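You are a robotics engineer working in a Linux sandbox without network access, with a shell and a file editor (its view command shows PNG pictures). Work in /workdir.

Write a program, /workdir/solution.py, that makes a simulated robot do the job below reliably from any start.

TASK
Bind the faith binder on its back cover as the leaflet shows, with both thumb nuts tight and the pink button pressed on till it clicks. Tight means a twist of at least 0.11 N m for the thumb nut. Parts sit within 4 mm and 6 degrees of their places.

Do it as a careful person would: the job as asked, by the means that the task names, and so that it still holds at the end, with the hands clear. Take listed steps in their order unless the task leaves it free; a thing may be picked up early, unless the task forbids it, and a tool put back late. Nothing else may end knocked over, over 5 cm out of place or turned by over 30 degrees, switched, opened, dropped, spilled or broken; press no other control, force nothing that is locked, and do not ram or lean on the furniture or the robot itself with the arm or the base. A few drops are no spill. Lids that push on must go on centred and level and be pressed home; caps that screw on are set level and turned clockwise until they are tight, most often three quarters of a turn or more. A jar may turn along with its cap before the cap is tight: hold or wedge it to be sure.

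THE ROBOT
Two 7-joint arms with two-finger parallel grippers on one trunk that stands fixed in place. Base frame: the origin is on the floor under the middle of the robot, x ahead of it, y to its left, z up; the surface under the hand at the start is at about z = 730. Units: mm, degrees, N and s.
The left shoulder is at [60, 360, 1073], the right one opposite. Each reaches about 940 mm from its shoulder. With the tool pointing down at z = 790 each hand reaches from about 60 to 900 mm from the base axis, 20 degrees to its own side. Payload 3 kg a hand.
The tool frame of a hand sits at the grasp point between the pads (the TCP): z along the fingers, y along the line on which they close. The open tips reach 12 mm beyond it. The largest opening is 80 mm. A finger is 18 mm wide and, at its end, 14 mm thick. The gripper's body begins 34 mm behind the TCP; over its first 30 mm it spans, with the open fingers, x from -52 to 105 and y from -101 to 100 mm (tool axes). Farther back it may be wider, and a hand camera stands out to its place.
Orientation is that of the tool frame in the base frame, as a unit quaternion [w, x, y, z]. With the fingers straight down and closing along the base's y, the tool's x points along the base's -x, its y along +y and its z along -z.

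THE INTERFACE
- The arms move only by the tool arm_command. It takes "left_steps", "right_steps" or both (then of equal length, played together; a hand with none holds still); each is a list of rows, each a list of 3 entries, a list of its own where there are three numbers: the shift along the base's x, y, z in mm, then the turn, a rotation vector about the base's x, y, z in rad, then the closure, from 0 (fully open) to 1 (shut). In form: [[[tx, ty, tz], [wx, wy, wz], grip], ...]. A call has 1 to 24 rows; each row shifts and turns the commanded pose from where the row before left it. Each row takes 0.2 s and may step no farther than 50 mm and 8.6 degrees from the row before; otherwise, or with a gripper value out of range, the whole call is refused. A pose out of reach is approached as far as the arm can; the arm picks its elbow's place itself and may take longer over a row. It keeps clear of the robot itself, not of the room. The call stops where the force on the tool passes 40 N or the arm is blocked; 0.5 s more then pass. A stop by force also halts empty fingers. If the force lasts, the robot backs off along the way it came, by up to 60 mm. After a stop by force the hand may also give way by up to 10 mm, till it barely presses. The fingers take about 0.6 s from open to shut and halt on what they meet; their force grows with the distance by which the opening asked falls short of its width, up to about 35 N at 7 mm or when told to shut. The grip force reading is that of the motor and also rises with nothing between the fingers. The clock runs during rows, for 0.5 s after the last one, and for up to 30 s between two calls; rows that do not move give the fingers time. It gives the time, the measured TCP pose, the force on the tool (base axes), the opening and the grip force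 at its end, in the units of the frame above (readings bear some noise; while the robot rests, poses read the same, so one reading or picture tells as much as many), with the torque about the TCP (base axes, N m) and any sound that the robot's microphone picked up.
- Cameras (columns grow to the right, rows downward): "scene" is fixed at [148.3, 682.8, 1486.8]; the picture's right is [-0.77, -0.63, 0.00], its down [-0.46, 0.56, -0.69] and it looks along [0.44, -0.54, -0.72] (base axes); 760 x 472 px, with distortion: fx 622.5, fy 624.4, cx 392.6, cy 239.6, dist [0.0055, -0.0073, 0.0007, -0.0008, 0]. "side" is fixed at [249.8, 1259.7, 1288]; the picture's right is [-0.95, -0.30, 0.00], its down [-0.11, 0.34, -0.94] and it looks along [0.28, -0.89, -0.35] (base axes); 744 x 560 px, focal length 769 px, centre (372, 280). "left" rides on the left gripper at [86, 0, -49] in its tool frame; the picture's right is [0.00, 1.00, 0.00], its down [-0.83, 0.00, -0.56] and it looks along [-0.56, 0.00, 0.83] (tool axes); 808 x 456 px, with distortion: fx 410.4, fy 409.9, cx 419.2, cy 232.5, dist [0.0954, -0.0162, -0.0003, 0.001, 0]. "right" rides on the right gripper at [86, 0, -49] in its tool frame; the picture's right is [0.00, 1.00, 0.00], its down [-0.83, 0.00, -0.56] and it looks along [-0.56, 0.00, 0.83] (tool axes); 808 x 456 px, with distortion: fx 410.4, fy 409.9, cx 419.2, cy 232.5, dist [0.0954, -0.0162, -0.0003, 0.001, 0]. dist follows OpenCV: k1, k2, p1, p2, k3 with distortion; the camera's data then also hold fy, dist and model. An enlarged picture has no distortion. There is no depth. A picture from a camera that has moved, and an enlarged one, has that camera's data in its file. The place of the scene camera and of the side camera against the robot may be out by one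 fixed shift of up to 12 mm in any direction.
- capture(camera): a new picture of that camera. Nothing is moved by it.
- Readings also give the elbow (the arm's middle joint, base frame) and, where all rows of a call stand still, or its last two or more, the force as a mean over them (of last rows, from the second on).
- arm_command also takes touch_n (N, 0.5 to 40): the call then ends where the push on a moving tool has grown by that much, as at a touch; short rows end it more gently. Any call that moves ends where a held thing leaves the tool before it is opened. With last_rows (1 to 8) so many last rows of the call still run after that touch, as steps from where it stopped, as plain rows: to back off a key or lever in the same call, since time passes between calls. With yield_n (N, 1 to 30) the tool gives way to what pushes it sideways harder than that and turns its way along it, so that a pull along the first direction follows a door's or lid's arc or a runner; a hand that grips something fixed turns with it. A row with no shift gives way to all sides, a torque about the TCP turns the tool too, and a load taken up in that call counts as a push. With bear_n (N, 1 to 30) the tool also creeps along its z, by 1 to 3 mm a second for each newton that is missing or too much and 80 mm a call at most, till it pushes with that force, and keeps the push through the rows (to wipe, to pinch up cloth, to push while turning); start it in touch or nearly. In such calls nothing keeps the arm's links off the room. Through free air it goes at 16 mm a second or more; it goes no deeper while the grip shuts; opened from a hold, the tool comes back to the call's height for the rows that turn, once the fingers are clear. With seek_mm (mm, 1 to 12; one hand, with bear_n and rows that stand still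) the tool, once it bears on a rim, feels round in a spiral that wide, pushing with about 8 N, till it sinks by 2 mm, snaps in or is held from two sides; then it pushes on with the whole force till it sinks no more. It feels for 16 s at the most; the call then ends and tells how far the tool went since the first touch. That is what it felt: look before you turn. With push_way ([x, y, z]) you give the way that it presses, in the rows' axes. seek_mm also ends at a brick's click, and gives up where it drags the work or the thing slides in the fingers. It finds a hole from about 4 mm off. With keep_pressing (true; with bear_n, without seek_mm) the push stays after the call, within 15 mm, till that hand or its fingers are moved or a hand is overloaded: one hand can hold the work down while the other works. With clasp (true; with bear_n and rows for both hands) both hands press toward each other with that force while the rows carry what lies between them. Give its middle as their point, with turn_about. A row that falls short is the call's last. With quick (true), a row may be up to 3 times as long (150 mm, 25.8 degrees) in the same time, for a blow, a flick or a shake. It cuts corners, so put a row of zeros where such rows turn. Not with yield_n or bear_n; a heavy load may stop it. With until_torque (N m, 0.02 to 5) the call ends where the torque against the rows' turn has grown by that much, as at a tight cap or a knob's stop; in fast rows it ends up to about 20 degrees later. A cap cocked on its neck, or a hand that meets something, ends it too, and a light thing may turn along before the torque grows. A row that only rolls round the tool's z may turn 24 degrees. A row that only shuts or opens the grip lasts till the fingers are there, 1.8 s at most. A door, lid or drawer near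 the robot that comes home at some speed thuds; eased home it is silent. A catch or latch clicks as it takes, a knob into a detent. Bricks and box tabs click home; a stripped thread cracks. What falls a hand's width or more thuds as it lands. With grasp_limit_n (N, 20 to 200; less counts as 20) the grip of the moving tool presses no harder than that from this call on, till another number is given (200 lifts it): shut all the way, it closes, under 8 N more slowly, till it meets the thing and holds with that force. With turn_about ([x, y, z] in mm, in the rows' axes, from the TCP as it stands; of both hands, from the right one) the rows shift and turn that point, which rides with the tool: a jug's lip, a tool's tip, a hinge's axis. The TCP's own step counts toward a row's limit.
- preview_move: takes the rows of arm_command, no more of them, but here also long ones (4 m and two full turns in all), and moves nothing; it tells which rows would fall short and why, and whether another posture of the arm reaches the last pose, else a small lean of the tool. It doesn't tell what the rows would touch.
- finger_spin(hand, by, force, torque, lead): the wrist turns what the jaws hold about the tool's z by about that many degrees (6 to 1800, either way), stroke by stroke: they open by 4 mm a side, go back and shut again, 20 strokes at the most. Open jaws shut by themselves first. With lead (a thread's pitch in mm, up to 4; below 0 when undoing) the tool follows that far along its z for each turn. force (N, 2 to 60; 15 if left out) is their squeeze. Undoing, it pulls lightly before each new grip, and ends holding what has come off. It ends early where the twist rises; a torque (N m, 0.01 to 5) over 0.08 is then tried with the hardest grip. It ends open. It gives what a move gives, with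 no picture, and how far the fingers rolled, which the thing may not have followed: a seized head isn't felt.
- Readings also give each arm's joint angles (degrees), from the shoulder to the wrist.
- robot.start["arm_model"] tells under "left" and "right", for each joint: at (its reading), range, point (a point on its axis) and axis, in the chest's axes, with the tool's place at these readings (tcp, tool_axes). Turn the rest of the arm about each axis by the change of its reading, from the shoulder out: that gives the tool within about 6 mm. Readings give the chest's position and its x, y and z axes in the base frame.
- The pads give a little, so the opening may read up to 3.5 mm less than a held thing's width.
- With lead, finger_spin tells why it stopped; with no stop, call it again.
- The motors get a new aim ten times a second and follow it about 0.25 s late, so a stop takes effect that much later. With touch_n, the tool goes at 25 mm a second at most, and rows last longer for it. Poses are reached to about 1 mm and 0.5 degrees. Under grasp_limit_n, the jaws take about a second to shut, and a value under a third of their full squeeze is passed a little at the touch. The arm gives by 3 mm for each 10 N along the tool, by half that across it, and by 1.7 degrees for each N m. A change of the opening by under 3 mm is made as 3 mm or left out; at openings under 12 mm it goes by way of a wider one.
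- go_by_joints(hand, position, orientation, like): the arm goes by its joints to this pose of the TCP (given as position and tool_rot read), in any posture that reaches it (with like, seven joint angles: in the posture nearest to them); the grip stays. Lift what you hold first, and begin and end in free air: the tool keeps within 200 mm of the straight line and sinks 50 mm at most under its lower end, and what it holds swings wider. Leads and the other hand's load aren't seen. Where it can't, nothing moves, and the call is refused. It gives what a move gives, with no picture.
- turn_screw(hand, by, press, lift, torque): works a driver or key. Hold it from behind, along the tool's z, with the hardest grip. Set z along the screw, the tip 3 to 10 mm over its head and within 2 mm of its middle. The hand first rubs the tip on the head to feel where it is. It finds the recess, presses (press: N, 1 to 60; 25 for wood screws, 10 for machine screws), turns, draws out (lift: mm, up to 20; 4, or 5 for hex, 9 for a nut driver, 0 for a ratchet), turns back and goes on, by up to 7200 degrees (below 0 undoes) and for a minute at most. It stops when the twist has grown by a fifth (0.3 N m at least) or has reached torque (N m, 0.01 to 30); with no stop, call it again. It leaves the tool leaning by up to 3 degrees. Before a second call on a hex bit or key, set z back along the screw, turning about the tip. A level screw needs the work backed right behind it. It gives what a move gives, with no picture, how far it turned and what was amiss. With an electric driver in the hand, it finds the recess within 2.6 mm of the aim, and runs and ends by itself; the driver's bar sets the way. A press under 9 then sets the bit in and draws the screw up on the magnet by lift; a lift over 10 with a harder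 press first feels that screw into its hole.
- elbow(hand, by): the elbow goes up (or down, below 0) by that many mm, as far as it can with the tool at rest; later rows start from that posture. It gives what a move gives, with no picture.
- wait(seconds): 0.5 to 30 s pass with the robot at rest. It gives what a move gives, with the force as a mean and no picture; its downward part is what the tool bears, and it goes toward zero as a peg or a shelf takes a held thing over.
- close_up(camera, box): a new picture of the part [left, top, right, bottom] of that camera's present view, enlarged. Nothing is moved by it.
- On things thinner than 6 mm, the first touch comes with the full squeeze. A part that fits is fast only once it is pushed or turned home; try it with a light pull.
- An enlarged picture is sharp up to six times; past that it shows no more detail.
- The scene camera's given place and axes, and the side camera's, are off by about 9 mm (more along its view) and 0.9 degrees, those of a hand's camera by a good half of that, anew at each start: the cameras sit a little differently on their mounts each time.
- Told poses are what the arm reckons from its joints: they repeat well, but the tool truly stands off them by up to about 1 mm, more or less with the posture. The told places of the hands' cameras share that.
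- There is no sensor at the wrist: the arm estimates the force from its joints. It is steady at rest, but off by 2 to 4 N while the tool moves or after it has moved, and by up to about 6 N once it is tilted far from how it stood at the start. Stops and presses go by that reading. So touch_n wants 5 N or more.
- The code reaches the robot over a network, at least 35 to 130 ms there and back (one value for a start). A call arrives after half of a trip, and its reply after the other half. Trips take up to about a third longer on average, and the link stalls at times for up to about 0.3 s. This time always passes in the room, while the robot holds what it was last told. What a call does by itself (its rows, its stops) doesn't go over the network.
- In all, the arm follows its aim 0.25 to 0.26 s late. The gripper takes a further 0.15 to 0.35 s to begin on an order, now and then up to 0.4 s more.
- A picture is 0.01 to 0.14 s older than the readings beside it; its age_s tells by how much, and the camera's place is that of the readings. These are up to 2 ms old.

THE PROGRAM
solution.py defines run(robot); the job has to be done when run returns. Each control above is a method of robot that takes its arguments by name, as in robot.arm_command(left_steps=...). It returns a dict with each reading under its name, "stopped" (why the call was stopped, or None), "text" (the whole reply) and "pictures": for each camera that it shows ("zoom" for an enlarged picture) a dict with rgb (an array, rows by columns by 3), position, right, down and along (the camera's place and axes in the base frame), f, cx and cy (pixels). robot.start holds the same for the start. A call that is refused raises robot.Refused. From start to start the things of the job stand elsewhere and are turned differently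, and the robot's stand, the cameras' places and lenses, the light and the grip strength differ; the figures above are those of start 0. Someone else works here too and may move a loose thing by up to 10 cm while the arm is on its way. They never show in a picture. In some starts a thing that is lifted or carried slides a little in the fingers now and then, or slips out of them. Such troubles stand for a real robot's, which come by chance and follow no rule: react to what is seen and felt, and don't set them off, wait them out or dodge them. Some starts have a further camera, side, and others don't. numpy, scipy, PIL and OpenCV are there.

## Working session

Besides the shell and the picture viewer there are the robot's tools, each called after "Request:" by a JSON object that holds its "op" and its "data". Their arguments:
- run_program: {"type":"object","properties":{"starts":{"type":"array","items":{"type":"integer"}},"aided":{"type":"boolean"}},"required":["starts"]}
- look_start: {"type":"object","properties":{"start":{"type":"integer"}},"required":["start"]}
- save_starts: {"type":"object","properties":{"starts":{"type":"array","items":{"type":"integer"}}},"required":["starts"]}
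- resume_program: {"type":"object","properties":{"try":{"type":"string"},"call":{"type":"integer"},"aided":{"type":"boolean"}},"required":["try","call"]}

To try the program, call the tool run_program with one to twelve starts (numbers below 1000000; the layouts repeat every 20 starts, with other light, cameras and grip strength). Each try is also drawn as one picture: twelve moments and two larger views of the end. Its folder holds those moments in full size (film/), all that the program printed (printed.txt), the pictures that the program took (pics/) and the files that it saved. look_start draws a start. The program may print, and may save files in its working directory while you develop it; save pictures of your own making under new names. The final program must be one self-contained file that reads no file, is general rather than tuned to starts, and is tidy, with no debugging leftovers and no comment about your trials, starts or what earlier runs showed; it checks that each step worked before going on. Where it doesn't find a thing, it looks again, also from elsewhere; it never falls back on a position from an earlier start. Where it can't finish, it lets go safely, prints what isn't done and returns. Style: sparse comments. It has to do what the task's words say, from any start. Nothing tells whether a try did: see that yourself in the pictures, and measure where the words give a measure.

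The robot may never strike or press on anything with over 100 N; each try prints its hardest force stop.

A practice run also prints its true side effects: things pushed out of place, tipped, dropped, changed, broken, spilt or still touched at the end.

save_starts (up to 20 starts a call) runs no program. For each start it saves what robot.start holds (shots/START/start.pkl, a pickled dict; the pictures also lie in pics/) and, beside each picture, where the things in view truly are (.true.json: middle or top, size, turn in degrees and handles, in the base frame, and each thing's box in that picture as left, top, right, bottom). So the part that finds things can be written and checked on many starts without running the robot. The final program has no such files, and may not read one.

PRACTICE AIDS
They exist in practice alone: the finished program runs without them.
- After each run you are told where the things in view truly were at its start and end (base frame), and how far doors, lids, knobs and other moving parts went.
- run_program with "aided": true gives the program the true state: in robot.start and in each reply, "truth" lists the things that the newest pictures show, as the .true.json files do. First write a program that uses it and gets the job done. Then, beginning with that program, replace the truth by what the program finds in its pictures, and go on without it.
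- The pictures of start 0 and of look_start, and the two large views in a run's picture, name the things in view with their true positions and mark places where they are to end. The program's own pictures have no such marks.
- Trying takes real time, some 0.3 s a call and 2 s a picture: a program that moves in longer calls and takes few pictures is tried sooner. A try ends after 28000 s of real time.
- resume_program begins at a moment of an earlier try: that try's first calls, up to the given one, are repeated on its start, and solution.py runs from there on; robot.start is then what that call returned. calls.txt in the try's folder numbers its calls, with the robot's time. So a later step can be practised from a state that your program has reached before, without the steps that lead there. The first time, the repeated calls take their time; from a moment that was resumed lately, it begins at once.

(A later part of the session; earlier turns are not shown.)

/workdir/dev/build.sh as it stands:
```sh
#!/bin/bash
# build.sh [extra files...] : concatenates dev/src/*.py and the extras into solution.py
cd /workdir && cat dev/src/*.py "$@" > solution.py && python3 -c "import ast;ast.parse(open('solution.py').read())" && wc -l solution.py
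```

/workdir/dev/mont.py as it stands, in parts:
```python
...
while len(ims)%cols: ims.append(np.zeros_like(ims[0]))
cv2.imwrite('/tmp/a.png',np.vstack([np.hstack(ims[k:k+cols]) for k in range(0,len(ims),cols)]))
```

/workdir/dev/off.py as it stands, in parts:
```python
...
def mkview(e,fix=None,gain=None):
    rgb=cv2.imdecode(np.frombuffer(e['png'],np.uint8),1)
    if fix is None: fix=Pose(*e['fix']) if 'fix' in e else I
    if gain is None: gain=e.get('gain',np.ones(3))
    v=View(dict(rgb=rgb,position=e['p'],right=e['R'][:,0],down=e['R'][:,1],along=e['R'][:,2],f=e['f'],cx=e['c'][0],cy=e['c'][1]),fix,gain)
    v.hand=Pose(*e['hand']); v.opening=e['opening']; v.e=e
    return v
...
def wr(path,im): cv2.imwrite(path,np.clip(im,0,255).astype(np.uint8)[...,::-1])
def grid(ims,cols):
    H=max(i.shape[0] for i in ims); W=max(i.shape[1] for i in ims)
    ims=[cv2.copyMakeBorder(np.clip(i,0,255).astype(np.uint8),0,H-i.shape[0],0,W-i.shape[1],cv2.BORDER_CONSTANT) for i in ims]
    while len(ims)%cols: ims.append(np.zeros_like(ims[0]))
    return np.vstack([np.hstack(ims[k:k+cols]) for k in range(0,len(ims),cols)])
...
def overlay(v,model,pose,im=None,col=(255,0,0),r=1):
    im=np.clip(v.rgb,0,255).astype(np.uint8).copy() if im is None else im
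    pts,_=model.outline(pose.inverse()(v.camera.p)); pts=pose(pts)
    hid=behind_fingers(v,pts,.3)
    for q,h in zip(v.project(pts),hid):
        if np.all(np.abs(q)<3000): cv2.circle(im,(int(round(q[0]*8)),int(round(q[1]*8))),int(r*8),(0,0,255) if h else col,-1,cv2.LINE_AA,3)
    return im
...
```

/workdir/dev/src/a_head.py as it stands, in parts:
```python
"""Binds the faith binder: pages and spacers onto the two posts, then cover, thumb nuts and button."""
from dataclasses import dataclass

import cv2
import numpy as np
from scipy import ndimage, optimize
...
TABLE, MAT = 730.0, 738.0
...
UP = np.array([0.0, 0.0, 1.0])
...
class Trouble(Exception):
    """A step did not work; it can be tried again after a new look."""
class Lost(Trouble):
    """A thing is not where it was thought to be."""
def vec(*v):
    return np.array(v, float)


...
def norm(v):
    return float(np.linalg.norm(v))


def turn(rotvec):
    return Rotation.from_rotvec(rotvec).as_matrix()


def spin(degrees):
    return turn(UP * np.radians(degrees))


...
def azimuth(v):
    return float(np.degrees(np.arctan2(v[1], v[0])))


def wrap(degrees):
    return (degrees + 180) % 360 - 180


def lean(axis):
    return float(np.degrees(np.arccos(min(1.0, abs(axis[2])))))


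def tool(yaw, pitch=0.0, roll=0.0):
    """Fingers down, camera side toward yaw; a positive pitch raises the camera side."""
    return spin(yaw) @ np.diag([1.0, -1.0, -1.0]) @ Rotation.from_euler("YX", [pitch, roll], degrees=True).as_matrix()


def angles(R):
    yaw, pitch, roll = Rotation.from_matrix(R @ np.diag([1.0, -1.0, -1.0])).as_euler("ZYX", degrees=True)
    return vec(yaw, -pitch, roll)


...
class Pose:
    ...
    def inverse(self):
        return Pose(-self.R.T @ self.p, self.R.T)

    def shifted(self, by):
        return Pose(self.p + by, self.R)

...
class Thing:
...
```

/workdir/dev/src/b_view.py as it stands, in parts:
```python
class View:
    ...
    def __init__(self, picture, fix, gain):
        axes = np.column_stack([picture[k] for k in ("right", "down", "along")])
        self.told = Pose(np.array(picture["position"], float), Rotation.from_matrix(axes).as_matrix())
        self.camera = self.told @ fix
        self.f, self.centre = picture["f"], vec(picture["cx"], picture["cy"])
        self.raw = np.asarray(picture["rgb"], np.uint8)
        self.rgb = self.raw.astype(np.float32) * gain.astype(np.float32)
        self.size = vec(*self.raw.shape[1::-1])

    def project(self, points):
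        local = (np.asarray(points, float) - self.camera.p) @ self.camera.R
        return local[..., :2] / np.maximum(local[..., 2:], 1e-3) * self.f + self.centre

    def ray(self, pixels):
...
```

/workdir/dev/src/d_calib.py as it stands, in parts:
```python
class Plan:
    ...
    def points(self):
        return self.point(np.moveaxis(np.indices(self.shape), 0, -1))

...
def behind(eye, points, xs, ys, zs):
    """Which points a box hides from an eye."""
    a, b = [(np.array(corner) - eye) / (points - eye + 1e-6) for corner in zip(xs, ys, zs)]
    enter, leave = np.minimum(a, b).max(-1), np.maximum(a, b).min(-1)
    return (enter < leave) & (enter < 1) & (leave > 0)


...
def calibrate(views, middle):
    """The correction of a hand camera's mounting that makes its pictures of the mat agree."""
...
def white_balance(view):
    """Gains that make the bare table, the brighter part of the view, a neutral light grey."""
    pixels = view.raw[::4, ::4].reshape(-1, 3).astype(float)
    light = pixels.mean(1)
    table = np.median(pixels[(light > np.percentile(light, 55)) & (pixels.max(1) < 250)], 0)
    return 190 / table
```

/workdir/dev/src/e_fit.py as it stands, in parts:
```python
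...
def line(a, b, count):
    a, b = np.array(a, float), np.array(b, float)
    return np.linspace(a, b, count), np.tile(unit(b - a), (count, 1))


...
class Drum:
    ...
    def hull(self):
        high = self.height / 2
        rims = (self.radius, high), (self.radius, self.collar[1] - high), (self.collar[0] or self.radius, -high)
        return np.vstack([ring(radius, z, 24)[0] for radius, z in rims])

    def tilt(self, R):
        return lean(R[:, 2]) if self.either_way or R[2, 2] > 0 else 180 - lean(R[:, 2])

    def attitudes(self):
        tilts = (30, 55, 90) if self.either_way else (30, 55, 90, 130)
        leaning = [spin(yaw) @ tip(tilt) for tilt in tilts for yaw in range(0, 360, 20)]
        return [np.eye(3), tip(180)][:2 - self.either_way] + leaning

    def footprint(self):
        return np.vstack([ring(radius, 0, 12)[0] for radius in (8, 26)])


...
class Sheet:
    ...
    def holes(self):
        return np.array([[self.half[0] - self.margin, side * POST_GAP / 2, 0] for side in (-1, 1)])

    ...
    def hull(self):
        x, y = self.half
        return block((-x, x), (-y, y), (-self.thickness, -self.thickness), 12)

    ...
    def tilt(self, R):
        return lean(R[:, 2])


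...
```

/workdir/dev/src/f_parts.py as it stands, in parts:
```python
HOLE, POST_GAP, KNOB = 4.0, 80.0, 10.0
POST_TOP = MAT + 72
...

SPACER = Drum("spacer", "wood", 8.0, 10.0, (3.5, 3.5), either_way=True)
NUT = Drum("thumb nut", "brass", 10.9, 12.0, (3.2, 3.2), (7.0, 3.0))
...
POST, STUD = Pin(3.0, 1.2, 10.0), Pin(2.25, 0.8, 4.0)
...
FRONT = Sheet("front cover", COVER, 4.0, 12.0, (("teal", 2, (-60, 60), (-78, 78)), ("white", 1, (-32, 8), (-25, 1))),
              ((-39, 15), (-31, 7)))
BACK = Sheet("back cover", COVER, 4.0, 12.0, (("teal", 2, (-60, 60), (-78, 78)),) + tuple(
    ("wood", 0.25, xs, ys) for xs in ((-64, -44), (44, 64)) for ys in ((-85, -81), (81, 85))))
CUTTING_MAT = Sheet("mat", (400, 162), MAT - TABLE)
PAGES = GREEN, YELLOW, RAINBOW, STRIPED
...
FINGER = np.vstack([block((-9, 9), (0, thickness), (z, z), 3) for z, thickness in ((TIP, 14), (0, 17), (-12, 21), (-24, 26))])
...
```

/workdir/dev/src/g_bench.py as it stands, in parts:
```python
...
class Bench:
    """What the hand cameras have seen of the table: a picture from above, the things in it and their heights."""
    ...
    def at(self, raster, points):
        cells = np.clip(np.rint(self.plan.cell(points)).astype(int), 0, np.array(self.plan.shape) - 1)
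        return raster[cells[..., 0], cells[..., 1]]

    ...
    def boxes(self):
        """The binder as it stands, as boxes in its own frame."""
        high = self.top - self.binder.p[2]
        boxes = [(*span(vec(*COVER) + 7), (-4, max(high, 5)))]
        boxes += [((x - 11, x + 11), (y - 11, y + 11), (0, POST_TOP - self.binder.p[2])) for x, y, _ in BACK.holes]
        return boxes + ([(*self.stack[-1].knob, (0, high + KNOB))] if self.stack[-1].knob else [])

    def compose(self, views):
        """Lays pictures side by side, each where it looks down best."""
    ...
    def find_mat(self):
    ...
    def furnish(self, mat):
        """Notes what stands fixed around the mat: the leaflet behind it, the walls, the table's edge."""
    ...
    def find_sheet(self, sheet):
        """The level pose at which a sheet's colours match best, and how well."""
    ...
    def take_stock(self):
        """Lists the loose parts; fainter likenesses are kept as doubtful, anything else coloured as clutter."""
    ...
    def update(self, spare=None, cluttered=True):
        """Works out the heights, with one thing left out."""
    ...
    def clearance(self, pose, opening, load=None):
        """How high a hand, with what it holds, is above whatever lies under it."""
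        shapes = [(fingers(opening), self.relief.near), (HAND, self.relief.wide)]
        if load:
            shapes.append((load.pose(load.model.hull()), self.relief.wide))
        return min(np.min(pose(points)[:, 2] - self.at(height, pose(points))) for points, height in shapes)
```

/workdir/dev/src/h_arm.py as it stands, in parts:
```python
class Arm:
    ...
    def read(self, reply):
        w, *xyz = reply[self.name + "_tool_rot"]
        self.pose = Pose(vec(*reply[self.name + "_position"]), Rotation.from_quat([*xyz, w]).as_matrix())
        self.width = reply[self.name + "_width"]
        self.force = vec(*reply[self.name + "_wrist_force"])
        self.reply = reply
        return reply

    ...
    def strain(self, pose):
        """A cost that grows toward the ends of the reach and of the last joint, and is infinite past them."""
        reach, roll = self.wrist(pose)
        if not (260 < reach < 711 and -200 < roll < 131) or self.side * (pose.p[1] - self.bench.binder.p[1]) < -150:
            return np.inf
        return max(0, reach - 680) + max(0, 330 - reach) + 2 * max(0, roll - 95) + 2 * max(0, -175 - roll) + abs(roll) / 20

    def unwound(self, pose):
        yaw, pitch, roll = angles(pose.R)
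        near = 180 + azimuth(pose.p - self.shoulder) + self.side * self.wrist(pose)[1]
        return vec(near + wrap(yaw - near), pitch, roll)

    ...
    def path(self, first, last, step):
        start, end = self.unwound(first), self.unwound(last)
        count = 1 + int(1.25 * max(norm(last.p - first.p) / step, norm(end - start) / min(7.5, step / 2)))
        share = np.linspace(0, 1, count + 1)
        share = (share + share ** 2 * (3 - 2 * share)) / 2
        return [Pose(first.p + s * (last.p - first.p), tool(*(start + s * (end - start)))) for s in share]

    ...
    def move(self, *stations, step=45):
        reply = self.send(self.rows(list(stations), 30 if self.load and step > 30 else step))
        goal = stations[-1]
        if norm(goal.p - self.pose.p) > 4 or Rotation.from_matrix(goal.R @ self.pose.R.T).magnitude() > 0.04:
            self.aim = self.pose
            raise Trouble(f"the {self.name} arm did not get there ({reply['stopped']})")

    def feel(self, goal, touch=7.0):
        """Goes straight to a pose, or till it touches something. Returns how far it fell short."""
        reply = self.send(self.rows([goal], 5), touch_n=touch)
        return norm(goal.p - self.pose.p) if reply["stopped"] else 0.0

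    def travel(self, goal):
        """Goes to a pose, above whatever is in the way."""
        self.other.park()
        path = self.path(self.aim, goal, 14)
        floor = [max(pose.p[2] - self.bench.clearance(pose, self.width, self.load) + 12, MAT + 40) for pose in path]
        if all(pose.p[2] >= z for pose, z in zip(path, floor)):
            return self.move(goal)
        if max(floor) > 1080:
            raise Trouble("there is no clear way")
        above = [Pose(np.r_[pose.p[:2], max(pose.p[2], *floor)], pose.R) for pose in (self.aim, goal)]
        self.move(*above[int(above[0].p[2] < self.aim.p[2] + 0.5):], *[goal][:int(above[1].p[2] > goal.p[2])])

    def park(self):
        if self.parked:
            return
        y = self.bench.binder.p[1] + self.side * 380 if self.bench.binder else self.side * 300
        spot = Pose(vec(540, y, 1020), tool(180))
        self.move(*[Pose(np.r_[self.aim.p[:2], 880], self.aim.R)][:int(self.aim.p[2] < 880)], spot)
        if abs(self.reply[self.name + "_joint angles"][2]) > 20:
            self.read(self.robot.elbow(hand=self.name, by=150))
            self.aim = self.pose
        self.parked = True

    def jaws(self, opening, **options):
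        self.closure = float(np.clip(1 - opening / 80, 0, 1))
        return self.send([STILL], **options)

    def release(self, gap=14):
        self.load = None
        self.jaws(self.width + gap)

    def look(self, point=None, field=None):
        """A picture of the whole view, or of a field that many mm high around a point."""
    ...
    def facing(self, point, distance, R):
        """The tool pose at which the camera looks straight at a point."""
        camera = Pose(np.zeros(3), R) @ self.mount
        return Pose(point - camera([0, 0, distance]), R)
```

```bash
cd /workdir && rm -f .gitignore && python3 - <<'EOF'
p='/workdir/dev/src/b_view.py'; s=open(p).read()
s=s.replace('''        self.camera = self.told @ fix
''','').replace('''        self.rgb = self.raw.astype(np.float32) * gain.astype(np.float32)
        self.size = vec(*self.raw.shape[1::-1])
''','''        self.size = vec(*self.raw.shape[1::-1])
        self.correct(fix, gain)

    def correct(self, fix, gain):
        self.camera, self.rgb = self.told @ fix, self.raw * gain.astype(np.float32)
''')
open(p,'w').write(s)
p='/workdir/dev/src/f_parts.py'; s=open(p).read()
s=s.replace('"wood", 8.0, 10.0, (3.5, 3.5), either_way=True)','"wood", 8.0, 10.0, (3.5, 3.5), either_way=True)')
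open(p,'w').write(s)
EOF
cat > dev/src/i_job.py <<'EOF'


LEVEL = (30, 30, 30, 0.01, 0.01, 0.01)
GOOD_FIT = 0.5
# Where the cameras look in a survey: x, y to the arm's own side, distance, yaw to that side, pitch.
SURVEYS = (((770, 250, 450, 0, 10), (480, 230, 410, 0, 32)),
           ((820, 120, 400, -35, 12), (700, 420, 400, 25, 14), (480, 300, 400, 20, 30), (450, 60, 380, -30, 25)))


class Job:
    def __init__(self, robot):
        self.robot, self.bench = robot, Bench()
        self.arms = left, right = [Arm(robot, name, self.bench) for name in ("left", "right")]
        left.other, right.other = right, left
        self.random, self.setbacks, self.surveys = np.random.default_rng(0), 0, 0

    def jitter(self):
        """Varies the choices after a setback."""
        return self.random.uniform(0, 15 * self.setbacks)

    def scan(self, arm, spots):
        arm.other.park()
        middle, views = self.bench.binder.p[1] if self.bench.binder else 0, []
        for x, y, distance, yaw, pitch in spots:
            pose = arm.facing(vec(x, middle + arm.side * y, MAT), distance, tool(180 + arm.side * yaw, pitch))
            arm.move(*arm.raised(880), pose)
            views.append(arm.look())
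        return views

    def begin(self):
        """Checks the hand cameras, then finds the mat, the back cover, its posts and the loose parts."""
        bench, seen = self.bench, []
        around = [(640, 170, 280, yaw, pitch) for yaw, pitch in ((0, 30), (-110, 10), (-40, -14), (55, 5))]
        for arm in self.arms:
            arm.jaws(80)
            views = self.scan(arm, [*SURVEYS[self.setbacks % 2], *around])
            arm.gain = white_balance(views[-5])
            arm.fix = calibrate(views, vec(660, arm.side * 170, 0))
            for view in views:
                view.correct(arm.fix, arm.gain)
            seen += views
        bench.compose(seen)
        mat = bench.find_mat()
        bench.furnish(fit(CUTTING_MAT, mat, seen, (8, 5, 3, 2), (30, 30, 0.01, 0.01, 0.01, 5))[0])
        pose, score = bench.find_sheet(BACK)
        if score < 0.35:
            raise Trouble("the back cover was not found")
        if pose.R[1, 0] < 0:
            pose = Pose(pose.p, spin(180) @ pose.R)
        bench.binder = fit(BACK, pose, seen, (4, 3, 2, 1), (30, 30, 0.01, 0.01, 0.01, 10))[0]
        bench.take_stock()
        for arm in self.arms[::-1]:
            self.sight_posts(arm)
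        if len(self.arms[0].posts) < 2:
            raise Trouble("the posts are out of reach")

    def survey(self):
        views = []
        for arm in sorted(self.arms, key=lambda arm: arm.parked):
            arm.jaws(80)
            views += self.scan(arm, [spot for spots in SURVEYS[:1 + self.surveys % 2] for spot in spots])
        self.surveys += 1
        self.bench.compose(views)
        self.bench.take_stock()

    def sight_posts(self, arm):
        """Measures the posts' tops with the hand turned as it will be when it brings parts, so that its errors cancel."""
        binder = self.bench.binder
        guesses = [np.r_[binder(hole)[:2], POST_TOP] for hole in BACK.holes]
        for kind, yaw, offset in ((Drum, 90, (0, 0, 60)), (Sheet, 0, (-60, 0, 35))):
            poses = [Pose(np.mean(guesses, 0) + binder.R @ offset, binder.R @ tool(yaw, pitch)) for pitch in (0, 12, 24)]
            poses = [pose for pose in poses[:3 if kind is Sheet else 1] if arm.strain(pose) < np.inf]
            if not poses:
                continue
            arm.travel(poses[0])
            tops = []
            for guess in guesses:
                view = arm.look(guess, 32)
                pose, score = search(POST, [Pose(guess, np.eye(3))], [view], 8, reaches=(1, 0.5, 0.3), give=(9, 9, 0.01) + LEVEL[3:])
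                if score < GOOD_FIT:
                    raise Trouble("a post was not found")
                tops.append(pose.p)
            ratio = POST_GAP / norm(tops[0] - tops[1])
            if abs(ratio - 1) > 0.04:
                raise Trouble("the posts are not as far apart as the holes")
            arm.posts[kind] = [view.camera.p + (top - view.camera.p) * ratio for top in tops]
            note(arm.name, kind.__name__, np.round(arm.posts[kind], 1).tolist(), round(score, 2))

    def vantage(self, arms, point, distance):
        """An arm and a pose from which it sees a point well."""
        bench, options = self.bench, []
        local = bench.binder.inverse()
        for arm in arms:
            for yaw in range(0, 360, 15):
                for pitch in (8, 25, -8):
                    pose = arm.facing(point, distance, tool(yaw, pitch))
                    eye = local((pose @ arm.mount).p)
                    hidden = any(behind(eye, local(point + UP * 3), *box) for box in bench.boxes())
                    cost = arm.strain(pose) + abs(pitch - 8) + 200 * hidden + 60 * (arm is not arms[0]) + self.jitter()
                    options.append((cost + abs(arm.unwound(pose)[0] - arm.unwound(arm.aim)[0]) / 12, arm, pose))
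        for cost, arm, pose in sorted(options, key=lambda option: option[0]):
            if cost < np.inf and bench.clearance(pose, 80) > 20:
                return arm, pose
        raise Trouble("there is no place to look from")

    def inspect(self, thing, arm):
        """Takes a close look at a thing and corrects its pose. Tells whether it is there."""
        model, pose = thing.model, thing.pose
        self.bench.update()
        arm, place = self.vantage([arm, arm.other], pose.p, 250 if isinstance(model, Sheet) else 180)
        arm.travel(place)
        if isinstance(model, Sheet):
            guesses = [Pose(pose.p, spin(yaw) @ pose.R) for yaw in np.arange(-7.5, 8, 1.5)]
            pose, score = search(model, guesses, [arm.look(pose.p, 220)], 14, reaches=(4, 2.5, 1.5, 0.8, 0.5))
        else:
            guesses = [Pose(pose.p, R) for R in model.attitudes()]
            pose, score = search(model, guesses, [arm.look(pose.p, 64)], 16, reaches=(1.5, 1, 0.5), give=(30, 30, 4, 30, 30, 30))
        note("inspect", model.name, np.round(pose.p, 1), round(model.tilt(pose.R)), round(score, 2))
        on_post = min(norm((pose.p - top)[:2]) for top in self.arms[0].posts[Drum]) < 6
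        if score < GOOD_FIT or on_post:
            return False
        thing.pose = pose
        return True

    def find(self, model, post):
        """A loose part of some kind, seen from close by."""
        bench = self.bench
        for search_round in range(4):
            if search_round:
                self.survey()
            things = [thing for thing in bench.loose if thing.model is model]
            things.sort(key=lambda thing: norm(thing.pose.p - bench.binder.p))
            plans = {thing: self.plan(thing, post) for thing in things}
            things.sort(key=lambda thing: plans[thing][0].parked if plans[thing] else 2)
            if not things and search_round:
                things = [thing for thing in bench.doubtful if thing.model is model][:3 * search_round]
            for thing in things:
                nearest = min(self.arms, key=lambda arm: norm(arm.shoulder - thing.pose.p))
                if self.inspect(thing, plans[thing][0] if plans.get(thing) else nearest):
                    bench.loose += [thing] * (thing not in bench.loose)
                    return thing
                if thing in bench.loose:
                    break
        raise Trouble(f"the {model.name} was not found")

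    def grips(self, arm, thing, final):
        """Clear grips on a thing, the best first. A final grip is one to bring it to the binder with."""
        model, pose = thing.model, thing.pose
        options = []
        if isinstance(model, Sheet):
            for yaw in (0,) if final else (0, 180, 90, 270):
                for pitch in (0, 12, 24) if final else (0, 12, -12, 24, 36):
                    R = tool(yaw, pitch)
                    low = (FINGER @ R.T)[:, 2].min()
                    grip = pose @ Pose(np.r_[np.mean(model.knob, 1) - (R @ [0, 0, 9])[:2], 1.8 - low], R)
                    options.append((2 * abs(pitch) + 40 * (yaw % 180 > 0), grip))
        else:
            upright = lean(pose.R[:, 2]) < 8
            for yaw in range(0, 360, 15) if upright else azimuth(pose.R[:, 2]) + vec(0, 180):
                for pitch in (0,) if final else (-22, -12, 0, 12, 24, 34, 45):
                    R = tool(yaw, pitch)
                    cost = abs(pitch) / 2 + 4 * self.righting(model, R.T @ pose.R)[1]
                    options += [(cost + 4 * abs(x), Pose(pose.p - R @ [x, 0, 8], R)) for x in (0, -3, 3)]
        found = []
        for cost, grip in options:
            cost += arm.strain(grip)
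            if cost == np.inf:
                continue
            opening = self.opening(thing, grip)
            lift = max(0.0, (1.0 if isinstance(model, Sheet) else 2.3) - self.bench.clearance(grip, opening))
            grip = grip.shifted(UP * lift)
            x, _, z = grip.inverse()(pose.p)
            if lift < 2.5 if isinstance(model, Sheet) else z < 10.7 and abs(x) < 6.5:
                crowded = self.bench.clearance(grip, opening + 10) < 0
                found.append((cost + 5 * lift + 25 * crowded + self.jitter(), grip))
        return [grip for _, grip in sorted(found, key=lambda option: option[0])]

    @staticmethod
    def opening(thing, grip):
        if isinstance(thing.model, Drum):
            return thing.model.width + 10
        return np.abs(grip.R[:, 1] @ thing.pose.R)[:2] @ np.ptp(thing.model.knob, axis=1) + 14

    @staticmethod
    def righting(model, held):
        """The pitch at which a held thing is most nearly upright, and the tilt that remains."""
        pitch = float(np.clip(wrap(np.degrees(np.arctan2(-held[0, 2], -held[2, 2]))), -22, 45))
        pitches = np.arange(-22, 46)
        rise = held[0, 2] * np.sin(np.radians(pitches)) - held[2, 2] * np.cos(np.radians(pitches))
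        rise = np.abs(rise) if getattr(model, "either_way", False) else rise
        return pitches[np.argmax(rise)], np.degrees(np.arccos(min(1.0, rise.max())))

    def seat(self, arm, load, post, height):
        """The tool pose that holds a part over its place, with the part's underside at some height above the posts' tops."""
        model, held = load.model, load.pose
        tops = arm.posts[type(model)]
        if isinstance(model, Sheet):
            R = spin(azimuth(tops[1] - tops[0]) - 90)
            return Pose(np.mean(tops, 0) - R @ model.holes.mean(0) + UP * (height + model.thickness), R) @ held.inverse()
        top = tops[post] if np.isscalar(post) else post
        R = self.bench.binder.R @ tool(90)
        axis = R @ held.R[:, 2]
        R = turn(np.cross(axis * np.sign(axis[2]), UP)) @ R
        return Pose(top + UP * (height + model.height / 2) - R @ held.p, R)

    def plan(self, thing, post, arms=None):
        """An arm and a grip with which a thing can go straight to its place, if there are any."""
        model = thing.model
        if model.tilt(thing.pose.R) > (8 if isinstance(model, Drum) else 15):
            return None
        if arms is None:
            self.bench.update(spare=thing)
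        for arm in sorted(self.arms, key=lambda arm: arm.parked):
            if type(model) not in arm.posts:
                continue
            for grip in self.grips(arm, thing, True)[:3]:
                load = Thing(model, grip.inverse() @ thing.pose)
                if max(arm.strain(self.seat(arm, load, post, height)) for height in (15, -50)) < np.inf:
                    return arm, grip
        return None

    def berths(self, arm, load, near):
        """Tool poses at which a held thing can be set down on a free spot, with the pose it will have there."""
        bench, model = self.bench, load.model
        pitch = self.righting(model, load.pose.R)[0]
        spots = bench.points[::14, ::14][bench.relief.room[::14, ::14] > 30]
        options = []
        for yaw in range(0, 360, 15):
            R = tool(yaw, pitch) @ load.pose.R
            level = spin(azimuth(R[:, 0]))
            prints = spots[:, None] + model.footprint() @ level.T
            grounds = bench.at(bench.ground, prints)
            cost = np.linalg.norm((spots - near)[:, :2], axis=1) + (400 if isinstance(model, Drum) else 150) * (np.ptp(grounds, axis=1) > 0)
            cost += abs(wrap(yaw - angles(arm.aim.R)[0])) / 4 + self.jitter()
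            free = bench.at(bench.relief.room, prints).min(1) > 10
            options += [(c, np.r_[spot[:2], z], R, level) for c, spot, z in zip(cost[free], spots[free], grounds[free].max(1))]
        for _, spot, R, level in sorted(options, key=lambda option: option[0]):
            pose = Pose(spot - UP * (model.hull() @ R[2]).min(), R) @ load.pose.inverse()
            if arm.strain(pose) < 45:
                lift = max(0.5, 1.5 - bench.clearance(pose, model.width + 14))
                if lift < 7:
                    yield pose.shifted(UP * lift), Pose(spot - UP * model.hull()[:, 2].min(), level)

    def ferry(self, thing, post):
        """Sets a thing upright, and to where an arm can take it to the binder."""
        bench = self.bench
        bench.update(spare=thing)
        near = bench.binder.p + vec(-130, 0, 0)
        if isinstance(thing.model, Sheet):
            near = (near + 3 * thing.pose.p) / 4
        for arm in sorted(self.arms, key=lambda arm: norm(arm.shoulder - thing.pose.p)):
            for grip in self.grips(arm, thing, False)[:3]:
                load = Thing(thing.model, grip.inverse() @ thing.pose)
                for berth, rest in islice(self.berths(arm, load, near), 400):
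                    if self.plan(Thing(thing.model, rest), post, self.arms):
                        note("ferry", arm.name, np.round(angles(grip.R)), np.round(berth.p), np.round(angles(berth.R)))
                        self.pick(arm, thing, grip)
                        return self.put(arm, berth, rest)
        raise Trouble(f"there is no way to take the {thing.model.name}")

    def pick(self, arm, thing, grip):
        bench, model = self.bench, thing.model
        held = grip.inverse() @ thing.pose
        bench.update()
        arm.jaws(self.opening(thing, grip) + 4)
        arm.travel(grip.shifted(UP * (55 if isinstance(model, Sheet) else 40)))
        views = [arm.look(thing.pose.p, 200 if isinstance(model, Sheet) else 45)]
        pose, score = search(model, [thing.pose], views, 8, reaches=(2, 1, 0.5, 0.3), give=(30, 30, 1, 5, 5, 10))
        note("hover", arm.name, model.name, np.round(pose.p - thing.pose.p, 1), round(score, 2), np.round(angles(grip.R)))
        if score < GOOD_FIT - 0.1:
            raise Lost(f"the {model.name} is no longer there")
        if isinstance(model, Sheet):
            grip = Pose(pose.p, spin(azimuth(pose.R[:, 0]) - azimuth(thing.pose.R[:, 0])) @ thing.pose.R) @ held.inverse()
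        else:
            grip = grip.shifted((pose.p - thing.pose.p) * [1, 1, 0])
        arm.jaws(self.opening(thing, grip))
        arm.move(grip.shifted(UP * 16), step=15)
        short = arm.feel(grip)
        if short > 3:
            raise Trouble(f"the fingers met something beside the {model.name}")
        if short:
            arm.move(arm.pose.shifted(UP))
        if isinstance(model, Drum):
            view = arm.look(pose.p, 34)
            close, score = fit(model, pose, [view], (1.5, 0.8, 0.4, 0.25), (3, 3, 1, 2, 2, 2))
            note("at grip", np.round(close.p - pose.p, 2), round(score, 2), np.round(view.hand.inverse()(close.p), 2), short)
            if score < GOOD_FIT - 0.1:
                raise Lost(f"the {model.name} is no longer there")
            pose = close
        held = (view.hand if isinstance(model, Drum) else arm.pose).inverse() @ pose
        arm.jaws(0)
        if abs(arm.width - self.opening(thing, grip) + 12.5) > 4.5:
            arm.release()
            raise Lost(f"the {model.name} was not caught")
        bench.loose.remove(thing)
        bench.update()
        arm.load = Thing(model, held)
        arm.move(arm.aim.shifted(UP * 25), step=10)

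    def put(self, arm, berth, rest):
        model = arm.load.model
        arm.travel(berth.shifted(UP * 20))
        arm.feel(berth)
        arm.release()
        self.bench.loose.append(Thing(model, rest))
        arm.move(arm.aim.shifted(UP * 35), step=15)

    def fetch(self, model, post=None):
        """Returns an arm that holds such a part and can bring it to its place."""
        for _ in range(6):
            thing = self.find(model, post)
            plan = self.plan(thing, post)
            if plan:
                self.pick(plan[0], thing, plan[1])
                return plan[0]
            self.ferry(thing, post)
        raise Trouble(f"the {model.name} could not be set upright within reach")

    def check_load(self, arm):
        """Measures how the hand holds its part. Returns how far that has changed."""
        model, held = arm.load.model, arm.load.pose
        if isinstance(model, Sheet):
            view = arm.look()
            guesses = [view.hand @ Pose(held.p, turn(vec(0, pitch, yaw)) @ held.R) for pitch in (0, -0.1, 0.1) for yaw in (0, -0.03, 0.03)]
            pose, score = search(model, guesses, [view], 6, reaches=(3, 1.5, 0.8, 0.4), give=(5, 5, 3, 10, 10, 10))
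        else:
            view = arm.look(arm.pose(held.p + [0, 0, 5]), 36)
            pose, score = search(model, [view.hand @ held], [view], 4, reaches=(1, 0.5, 0.25), give=(1, 1, 0.4, 3, 3, 3))
        arm.load = Thing(model, view.hand.inverse() @ pose)
        change = np.linalg.norm(arm.load.pose(model.hull()) - held(model.hull()), axis=1).max()
        note("in hand", np.round(arm.load.pose.p, 2), np.round(arm.load.pose.p - held.p, 2), np.round(np.degrees(Rotation.from_matrix(arm.load.pose.R @ held.R.T).as_rotvec()), 1), round(score, 2), arm.width)
        if score < GOOD_FIT - 0.1:
            raise Trouble(f"the {model.name} has shifted in the fingers")
        return change

    def line_up(self, arm, post):
        """Brings the held part to just above its post. Returns the correction that makes the arm keep to that line."""
        self.bench.update()
        arm.travel(self.seat(arm, arm.load, post, 16))
        self.check_load(arm)
        offset = np.zeros(3)
        for height in (10, 6, 3):
            goal = self.seat(arm, arm.load, post, height)
            arm.move(goal.shifted(offset), step=5)
            offset += (goal.p - arm.pose.p) * [0.8, 0.8, 0]
            note("line", np.round(goal.p - arm.pose.p, 2))
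        return offset

    def add_sheet(self, sheet):
        bench = self.bench
        top = bench.top + sheet.thickness + SPACER.height * (len(bench.stack) > 1)
        arm = self.fetch(sheet)
        offset = self.line_up(arm, None)
        short = arm.feel(self.seat(arm, arm.load, None, -7).shifted(offset))
        note("on posts", short, arm.force, self.check_load(arm))
        short = arm.feel(self.seat(arm, arm.load, None, top - sheet.thickness - POST_TOP - 1).shifted(offset))
        note("down", short, arm.force, np.round(arm.pose.p, 1))
        arm.release()
        arm.move(Pose(np.r_[arm.aim.p[:2], POST_TOP + 35], arm.aim.R), step=15)
        bench.stack.append(sheet)
        bench.top = top
        goal = Pose(np.r_[bench.binder(vec(48 - sheet.holes[0, 0], 0, 0))[:2], top], bench.binder.R)
        pose, score = fit(sheet, goal, [arm.look()])
        note("placed", np.round(pose.p - goal.p, 1), round(lean(pose.R[:, 2]), 1), round(score, 2))

    def add_spacer(self, post):
        bench = self.bench
        arm = self.fetch(SPACER, post)
        offset = self.line_up(arm, post)
        short = arm.feel(self.seat(arm, arm.load, post, -7).shifted(offset))
        note("on post", short, arm.force)
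        if short:
            raise Trouble("the spacer did not go on")
        goal = self.seat(arm, arm.load, post, bench.top - POST_TOP).shifted(offset)
        short = arm.feel(Pose(np.r_[goal.p[:2], max(goal.p[2], POST_TOP - 29)], goal.R))
        note("down", short, arm.force, np.round(arm.pose.p, 1))
        arm.release(10)
        arm.move(Pose(np.r_[arm.aim.p[:2], POST_TOP + 30], arm.aim.R), step=15)
        goal = Pose(np.r_[arm.posts[Drum][post][:2], bench.top + 5], np.eye(3))
        pose, score = fit(SPACER, goal, [arm.look(goal.p, 60)])
        note("placed", np.round(pose.p - goal.p, 1), round(lean(pose.R[:, 2]), 1), round(score, 2))

    def steps(self):
        steps = [("find the binder", self.begin)]
        for page in PAGES:
            steps.append((f"the {page.name}", partial(self.add_sheet, page)))
            steps += [(f"spacer {post + 1} on the {page.name}", partial(self.add_spacer, post)) for post in (0, 1)]
        steps.append(("the front cover", partial(self.add_sheet, FRONT)))
        return steps
EOF
python3 - <<'EOF'
p='/workdir/dev/src/a_head.py'; s=open(p).read()
s=s.replace("from dataclasses import dataclass\n","from dataclasses import dataclass\nfrom functools import partial\nfrom itertools import islice\n")
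open(p,'w').write(s)
p='/workdir/dev/src/h_arm.py'; s=open(p).read()
s=s.replace('''        self.move(*[Pose(np.r_[self.aim.p[:2], 880], self.aim.R)][:int(self.aim.p[2] < 880)], spot)
''','''        self.move(*self.raised(880), spot)
''').replace('''    def travel(self, goal):''','''    def raised(self, z):
        """The stations, one or none, on the way straight up to a height."""
        return [Pose(np.r_[self.aim.p[:2], z], self.aim.R)] if self.aim.p[2] < z - 0.5 else []

    def travel(self, goal):''').replace('''        above = [Pose(np.r_[pose.p[:2], max(pose.p[2], *floor)], pose.R) for pose in (self.aim, goal)]
        self.move(*above[int(above[0].p[2] < self.aim.p[2] + 0.5):], *[goal][:int(above[1].p[2] > goal.p[2])])
''','''        above = [Pose(np.r_[goal.p[:2], max(floor)], goal.R)] if goal.p[2] < max(floor) else []
        self.move(*self.raised(max(floor)), *above, goal)
''')
open(p,'w').write(s)
EOF
cat > dev/dbg2.py <<'EOF'


import pickle as _pk, os as _os, time as _time, json as _json, sys as _sys
np.set_printoptions(suppress=True, precision=2, linewidth=200)
_LOG, _FITS, _N = [], [], [0]
_out = open('notes.txt', 'w')
def note(*a):
    print(f'[{_N[0]}|p{len(_LOG) - 1}]', *a, file=_out, flush=True)
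def _keep(tag, view, **extra):
    view.index = len(_LOG)
    ok, buf = cv2.imencode('.jpg', view.raw, [cv2.IMWRITE_JPEG_QUALITY, 97, cv2.IMWRITE_JPEG_SAMPLING_FACTOR, cv2.IMWRITE_JPEG_SAMPLING_FACTOR_444])
    _LOG.append(dict(tag=tag, png=buf.tobytes(), p=view.told.p, R=view.told.R, f=view.f, c=view.centre, hand=(view.hand.p, view.hand.R), opening=view.opening, call=_N[0], **extra))
_look, _fit, _search = Arm.look, fit, search
def _look2(self, *a):
    v = _look(self, *a); _keep('', v, arm=self.name, fix=(self.fix.p, self.fix.R), gain=self.gain); return v
Arm.look = _look2
_depth = [0]
def _name(m): return [k for k, v in globals().items() if v is m][0]
def _rec(model, guess, views, res):
    if not _depth[0]: _FITS.append(dict(model=_name(model), guess=(guess.p, guess.R), views=[v.index for v in views], pose=(res[0].p, res[0].R), score=res[1]))
def fit(model, pose, views, *a, **k):
    r = _fit(model, pose, views, *a, **k); _rec(model, pose, views, r); return r
def search(model, guesses, views, *a, **k):
    _depth[0] += 1
    try: r = _search(model, guesses, views, *a, **k)
    finally: _depth[0] -= 1
    _rec(model, guesses[0], views, r); return r
class _Spy:
    def __init__(s, r): s._r = r
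    def __getattr__(s, n):
        f = getattr(s._r, n)
        if not callable(f) or n == 'Refused': return f
        def g(**k):
            _N[0] += 1
            r = f(**k)
            extra = {q: r[q] for q in r if not q.startswith(('left', 'right', 'chest')) and q not in ('text', 'clock', 'pictures', 'truth') and r[q]}
            if extra or n == 'finger_spin': note('   <', n, extra)
            return r
        return g
class _Pk(_pk.Pickler):
    def persistent_id(s, o):
        if isinstance(o, _Spy): return 'robot'
        if isinstance(o, (Drum, Sheet, Pin)): return _name(o)
        if isinstance(o, type) and o.__name__ in ('Drum', 'Sheet', 'Pin', 'Pose', 'Thing', 'Arm', 'Bench', 'Job', 'Plan', 'Relief'): return o.__name__
def _dump(job, k):
    import gzip
    b = job.bench; keep = b.points, b.relief, b.hue
    b.points = b.relief = b.hue = None
    with gzip.open(f'state{k}.pkl', 'wb', compresslevel=1) as f: _Pk(f).dump((job, _N[0]))
    b.points, b.relief, b.hue = keep
    note('=== state', k, 'after call', _N[0])
def _restore(robot, path):
    import gzip
    class U(_pk.Unpickler):
        def persistent_load(s, i): return robot if i == 'robot' else globals()[i]
    job, _N[0] = U(gzip.open(path)).load()
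    job.bench.points = job.bench.plan.points(); job.bench.update()
    return job
def _save(**extra):
    _pk.dump(dict(log=_LOG, fits=_FITS, **extra), open('log.pkl', 'wb'))
EOF
cat > dev/p3.py <<'EOF'


def run(robot):
    robot = _Spy(robot)
    job = Job(robot)
    try:
        for k, (name, step) in enumerate(job.steps()):
            t = _time.process_time()
            step(); note('DONE', name, 'cpu', round(_time.process_time() - t, 1)); _dump(job, k)
    finally:
        _save()
EOF
dev/build.sh dev/dbg2.py dev/p3.py
```

```text
1346 solution.py
```

Request:
{"op": "run_program", "data": {"starts": [9]}}

```text
start 9: the program ran to its end; ended at 485 s after 326 calls; force stops 0; side effects: none; picture: runs/011_start9/film.png
truly, at the start (base frame, mm): green album page middle [777.0, -311.0, 744.0], turned -170.0 degrees; wooden spacer middle [482.0, 10.0, 735.0], turned -119.0 degrees; wooden spacer middle [483.0, -216.0, 735.0], turned -159.0 degrees; yellow album page middle [727.0, 200.0, 744.0], turned -90.0 degrees; wooden spacer middle [506.0, -25.0, 743.0], turned 86.0 degrees; wooden spacer middle [414.0, -48.0, 735.0], turned 163.0 degrees; rainbow album page middle [693.0, 368.0, 744.0], turned -59.0 degrees; wooden spacer middle [481.0, -361.0, 735.0], turned -170.0 degrees; wooden spacer middle [576.0, -77.0, 743.0], turned 52.0 degrees; striped album page middle [727.0, -136.0, 744.0], turned -90.0 degrees; wooden spacer middle [534.0, -280.0, 743.0], turned 104.0 degrees; wooden spacer middle [536.0, -380.0, 735.0], turned 107.0 degrees; front cover middle [519.0, 299.0, 745.0], turned 2.0 degrees; thumb nut middle [426.0, 13.0, 736.0], turned 126.0 degrees; thumb nut middle [524.0, 39.0, 744.0], turned 44.0 degrees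; pink cover button middle [597.0, -354.0, 743.0], turned -73.0 degrees
truly, at the end (base frame, mm): green album page middle [635.0, 32.0, 748.0], turned -90.0 degrees; wooden spacer middle [675.0, 78.0, 763.0], turned -119.0 degrees; wooden spacer middle [675.0, 79.0, 776.0], turned -161.0 degrees; yellow album page middle [636.0, 33.0, 761.0], turned -90.0 degrees; wooden spacer middle [595.0, 78.0, 750.0], turned 59.0 degrees; wooden spacer middle [594.0, 79.0, 763.0], turned -152.0 degrees; rainbow album page middle [635.0, 33.0, 774.0], turned -91.0 degrees; wooden spacer middle [675.0, 78.0, 789.0], turned -178.0 degrees; wooden spacer middle [674.0, 79.0, 750.0], turned 21.0 degrees; striped album page middle [635.0, 33.0, 787.0], turned -90.0 degrees; wooden spacer middle [595.0, 79.0, 776.0], turned 89.0 degrees; wooden spacer middle [595.0, 78.0, 789.0], turned -180.0 degrees; front cover middle [636.0, 30.0, 801.0], turned -90.0 degrees; thumb nut middle [426.0, 13.0, 736.0], turned 126.0 degrees; thumb nut middle [524.0, 39.0, 744.0], turned 44.0 degrees; pink cover button middle [597.0, -354.0, 743.0], turned -73.0 degrees
```

```bash
cd /workdir && mkdir -p dev/bak && cp -r dev/src dev/bak/src1
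grep -v "state\| line " runs/011_start9/notes.txt | cut -c1-150 | head -75; grep " line " runs/011_start9/notes.txt | awk 'NR%3==0' | cut -d' ' -f3- | tr '\n' ' '; grep state runs/011_start9/notes.txt | tail -1; tail -9 runs/011_start9/notes.txt
```

```text
[31|p13] right Drum [[674.3, 78.2, 810.2], [594.3, 78.2, 810.2]] 1.0
[34|p15] right Sheet [[674.5, 78.5, 809.3], [594.5, 78.3, 809.3]] 0.99
[39|p17] left Drum [[674.0, 78.2, 810.5], [594.0, 78.0, 810.5]] 1.0
[42|p19] left Sheet [[674.8, 79.2, 809.5], [594.8, 78.9, 809.5]] 0.99
[42|p19] DONE find the binder cpu 11.5
[45|p20] inspect green page [ 777.1 -311.3  740.1] 0 0.89
[49|p21] hover right green page [-0.3  0.1  0.3] 0.94 [10. -0.  0.]
[58|p22] in hand [15.07 -1.05 15.33] [ 0.29 -0.75  1.95] [ 0.1 -3.2 -0.1] 0.77 31.8
[63|p23] in hand [15.08 -1.11 15.32] [ 0.01 -0.06 -0.01] [-0.  0. -0.] 0.76 31.8
[63|p23] on posts 0.0 [ 0.5 -1.2 -0.4] 0.09241743547659519
[64|p23] down 0.0 [ 1.1 -0.2  2.3] [635.7  16.7 758.9]
[67|p24] placed [ 0.4 -0.3 -0.8] 0.1 0.88
[67|p24] DONE the green page cpu 1.0
[69|p25] inspect spacer [575.7 -77.  743.2] 0 0.98
[72|p26] hover right spacer [-0.1 -0.2 -0.4] 0.99 [-150.   -0.    0.]
[76|p27] at grip [-0.11 -0.06  0.06] 0.99 [-0.64  0.53  8.94] 0.0
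[80|p28] in hand [-1.07 -0.24  8.61] [-0.43 -0.76 -0.32] [ 0.2 -0.1 -0. ] 0.96 14.8
[84|p28] on post 0.0 [-1.4  1.  -0.1]
[85|p28] down 0.0 [ 1.5 -0.8 -0.1] [673.   78.9 780.8]
[88|p29] placed [-0.4  0.2 -0.3] 0.1 0.87
[88|p29] DONE spacer 1 on the green page cpu 0.8
[90|p30] inspect spacer [505.5 -25.2 742.8] 0 0.99
[93|p31] hover right spacer [0.1 0.2 0.1] 0.99 [-150.   -0.    0.]
[97|p32] at grip [ 0.08 -0.2   0.06] 0.96 [-0.49  0.3   8.74] 0.0
[101|p33] in hand [-0.72 -0.21  8.47] [-0.24 -0.51 -0.27] [ 0.2  0.1 -0. ] 0.94 13.3
[105|p33] on post 0.0 [ 0.1  0.  -0.9]
[106|p33] down 0.0 [0.6 0.3 0.2] [593.1  78.5 780.3]
[109|p34] placed [-0.9 -0.1 -0.5] 0.1 0.88
[109|p34] DONE spacer 2 on the green page cpu 0.7
[113|p35] inspect yellow page [727.  200.2 740.4] 0 0.98
[116|p36] hover left yellow page [-0.3  0.1  0.3] 0.9 [90. -0.  0.]
[123|p37] in hand [14.41  0.11 15.23] [-0.29 -0.28  1.33] [-0.1 -3.7  1.1] 0.65 37.7
[128|p38] in hand [14.53  0.19 15.07] [ 0.13  0.08 -0.17] [0.1 0.6 0. ] 0.66 37.7
[128|p38] on posts 0.0 [ 0.8  1.2 -0.6] 0.9263143719725756
[129|p38] down 0.0 [0.8 2.  0.1] [635.2  17.4 771.8]
[132|p39] placed [ 0.9  0.7 -0.2] 0.1 0.84
[132|p39] DONE the yellow page cpu 0.8
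[134|p40] inspect spacer [481.5   9.6 734.9] 0 0.97
[137|p41] hover left spacer [-0.2 -0.1  0.1] 0.98 [180.  -0.   0.]
[141|p42] at grip [0.13 0.02 0.16] 0.95 [ 0.09 -0.35  9.74] 0.0
[145|p43] in hand [ 0.29 -0.19  9.74] [0.21 0.16 0.  ] [ 0.   0.3 -0. ] 0.98 13.3
[149|p43] on post 0.0 [0.6 2.4 0.3]
[150|p43] down 0.0 [1.3 1.8 0.8] [674.3  78.7 781.5]
[153|p44] placed [ 0.2  0.  -0.1] 0.0 0.85
[153|p44] DONE spacer 1 on the yellow page cpu 0.7
[155|p45] inspect spacer [414.  -48.3 734.4] 0 0.96
[158|p46] hover left spacer [-0.9  0.4  0.8] 0.99 [135.  -0.   0.]
[162|p47] at grip [ 0.51 -0.19 -0.18] 0.96 [-1.02 -0.07 10.11] 0.0
[166|p48] in hand [-0.79 -0.21 10.03] [ 0.23 -0.14 -0.08] [0.  0.2 0. ] 0.96 15.2
[170|p48] on post 0.0 [-0.7 -0.1  0.2]
[171|p48] down 0.0 [0.8 0.9 0.6] [593.7  78.2 781.4]
[174|p49] placed [-0.1  0.6 -0. ] 0.0 0.82
[174|p49] DONE spacer 2 on the yellow page cpu 0.7
[176|p50] inspect rainbow page [692.6 367.7 740.4] 0 0.99
[179|p51] hover left rainbow page [-0.1 -0.  -0.1] 0.85 [121.  -0.  -0.]
[186|p52] in hand [14.07 -0.65 16.02] [ 0.31 -0.08  1.24] [-2.7 -3.9 -0.3] 0.54 20.7
[191|p53] in hand [14.03 -0.59 16.56] [-0.04  0.06  0.54] [-1.6  0.3 -0.6] 0.54 20.7
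[191|p53] on posts 0.0 [ 0.9  1.  -1.5] 3.0246972252939908
[192|p53] down 0.0 [0.2 1.3 2. ] [636.4  17.3 787.3]
[195|p54] placed [ 1.   0.3 -0.3] 0.2 0.82
[195|p54] DONE the rainbow page cpu 0.8
[198|p55] inspect spacer [ 482.9 -216.4  734.8] 0 0.97
[201|p56] hover right spacer [ 0.2 -0.4  0. ] 0.98 [180.  -0.   0.]
[205|p57] at grip [-0.23  0.44  0.11] 0.95 [0.82 0.43 9.3 ] 0.0
[209|p58] in hand [ 0.88 -0.18  9.31] [ 0.06 -0.62  0.01] [ 0.   0.1 -0. ] 0.97 14.8
[213|p58] on post 0.0 [ 0.5  0.3 -1.5]
[214|p58] down 0.0 [ 0.1 -0.1  0.8] [675.3  78.6 785.2]
[217|p59] placed [ 0.5  0.1 -0.8] 0.0 0.81
[217|p59] DONE spacer 1 on the rainbow page cpu 0.8
[219|p60] inspect spacer [ 533.6 -279.8  743. ] 0 0.98
[222|p61] hover right spacer [ 0.1 -0.3 -0.2] 0.98 [-165.   -0.    0.]
[226|p62] at grip [-0.04 -0.05 -0.21] 0.95 [0.49 0.21 9.85] 0.0
[230|p63] in hand [ 0.3  -0.25  9.6 ] [-0.19 -0.46 -0.25] [ 0.   0.1 -0. ] 0.98 15.2
[234|p63] on post 0.0 [ 0.7  0.2 -0.7]
[235|p63] down 0.0 [0.7 0.3 0.9] [594.   78.2 786.3]
[ 0.09  0.14 -0.4 ] [0.92 0.38 0.6 ] [-0.47  0.4   0.16] [-0.29 -0.58 -0.29] [ 0.12 -0.19 -0.36] [ 0.16 -0.34 -0.76] [-0.11  0.69 -1.04] [-0.32 -0.35 -0.29] [-0.22 -0.07 -0.51] [-0.46  0.49 -0.  ] [0.56 0.06 1.17] [-0.03  0.1   1.34] [ 0.08 -0.24 -0.96] [326|p84] === state 13 after call 326
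[318|p82] line [ 0.98 -0.54 -0.86]
[319|p82] line [ 0.28  0.16 -0.66]
[320|p82] line [ 0.08 -0.24 -0.96]
[322|p83] in hand [ 12.95 -12.67  14.41] [ 0.89 -0.44 -0.56] [0.  2.1 0. ] 0.51 37.4
[322|p83] on posts 0.0 [0.2 0.9 0.7] 3.0663608200960777
[323|p83] down 0.0 [ 1.2  0.9 -3.1] [647.4  17.9 811.9]
[326|p84] placed [ 0.6  0.5 -1.9] 0.9 0.69
[326|p84] DONE the front cover cpu 1.2
[326|p84] === state 13 after call 326
```

```bash
cd /workdir && cat > dev/show.py <<'EOF'
# show.py run cols scale idx... : pictures with the logged fits -> /tmp/a.png
import sys; sys.path.insert(0,'/workdir/dev')
from off import *
run=glob.glob(f'/workdir/runs/{sys.argv[1]}*')[0].split('/')[-1]
D=load(run); cols=int(sys.argv[2]); sc=float(sys.argv[3]); ims=[]
for a in sys.argv[4:]:
    i=int(a); v=mkview(D['log'][i]); im=np.clip(v.rgb,0,255).astype(np.uint8).copy(); txt=f'p{i}'
    for f in D['fits']:
        if i in f['views']: overlay(v,getattr(S,f['model']),Pose(*f['pose']),im,r=1/min(sc,1)); txt+=f" {f['model']} {f['score']:.2f}"
    im=cv2.resize(im,None,fx=sc,fy=sc,interpolation=cv2.INTER_AREA)
    cv2.putText(im,txt,(4,14),0,.5,(0,0,0),3); cv2.putText(im,txt,(4,14),0,.5,(255,255,0),1); ims.append(im)
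wr('/tmp/a.png',grid(ims,cols))
EOF
python3 dev/show.py 011 2 1 22 37 52 83
```

```text
(no output)
```

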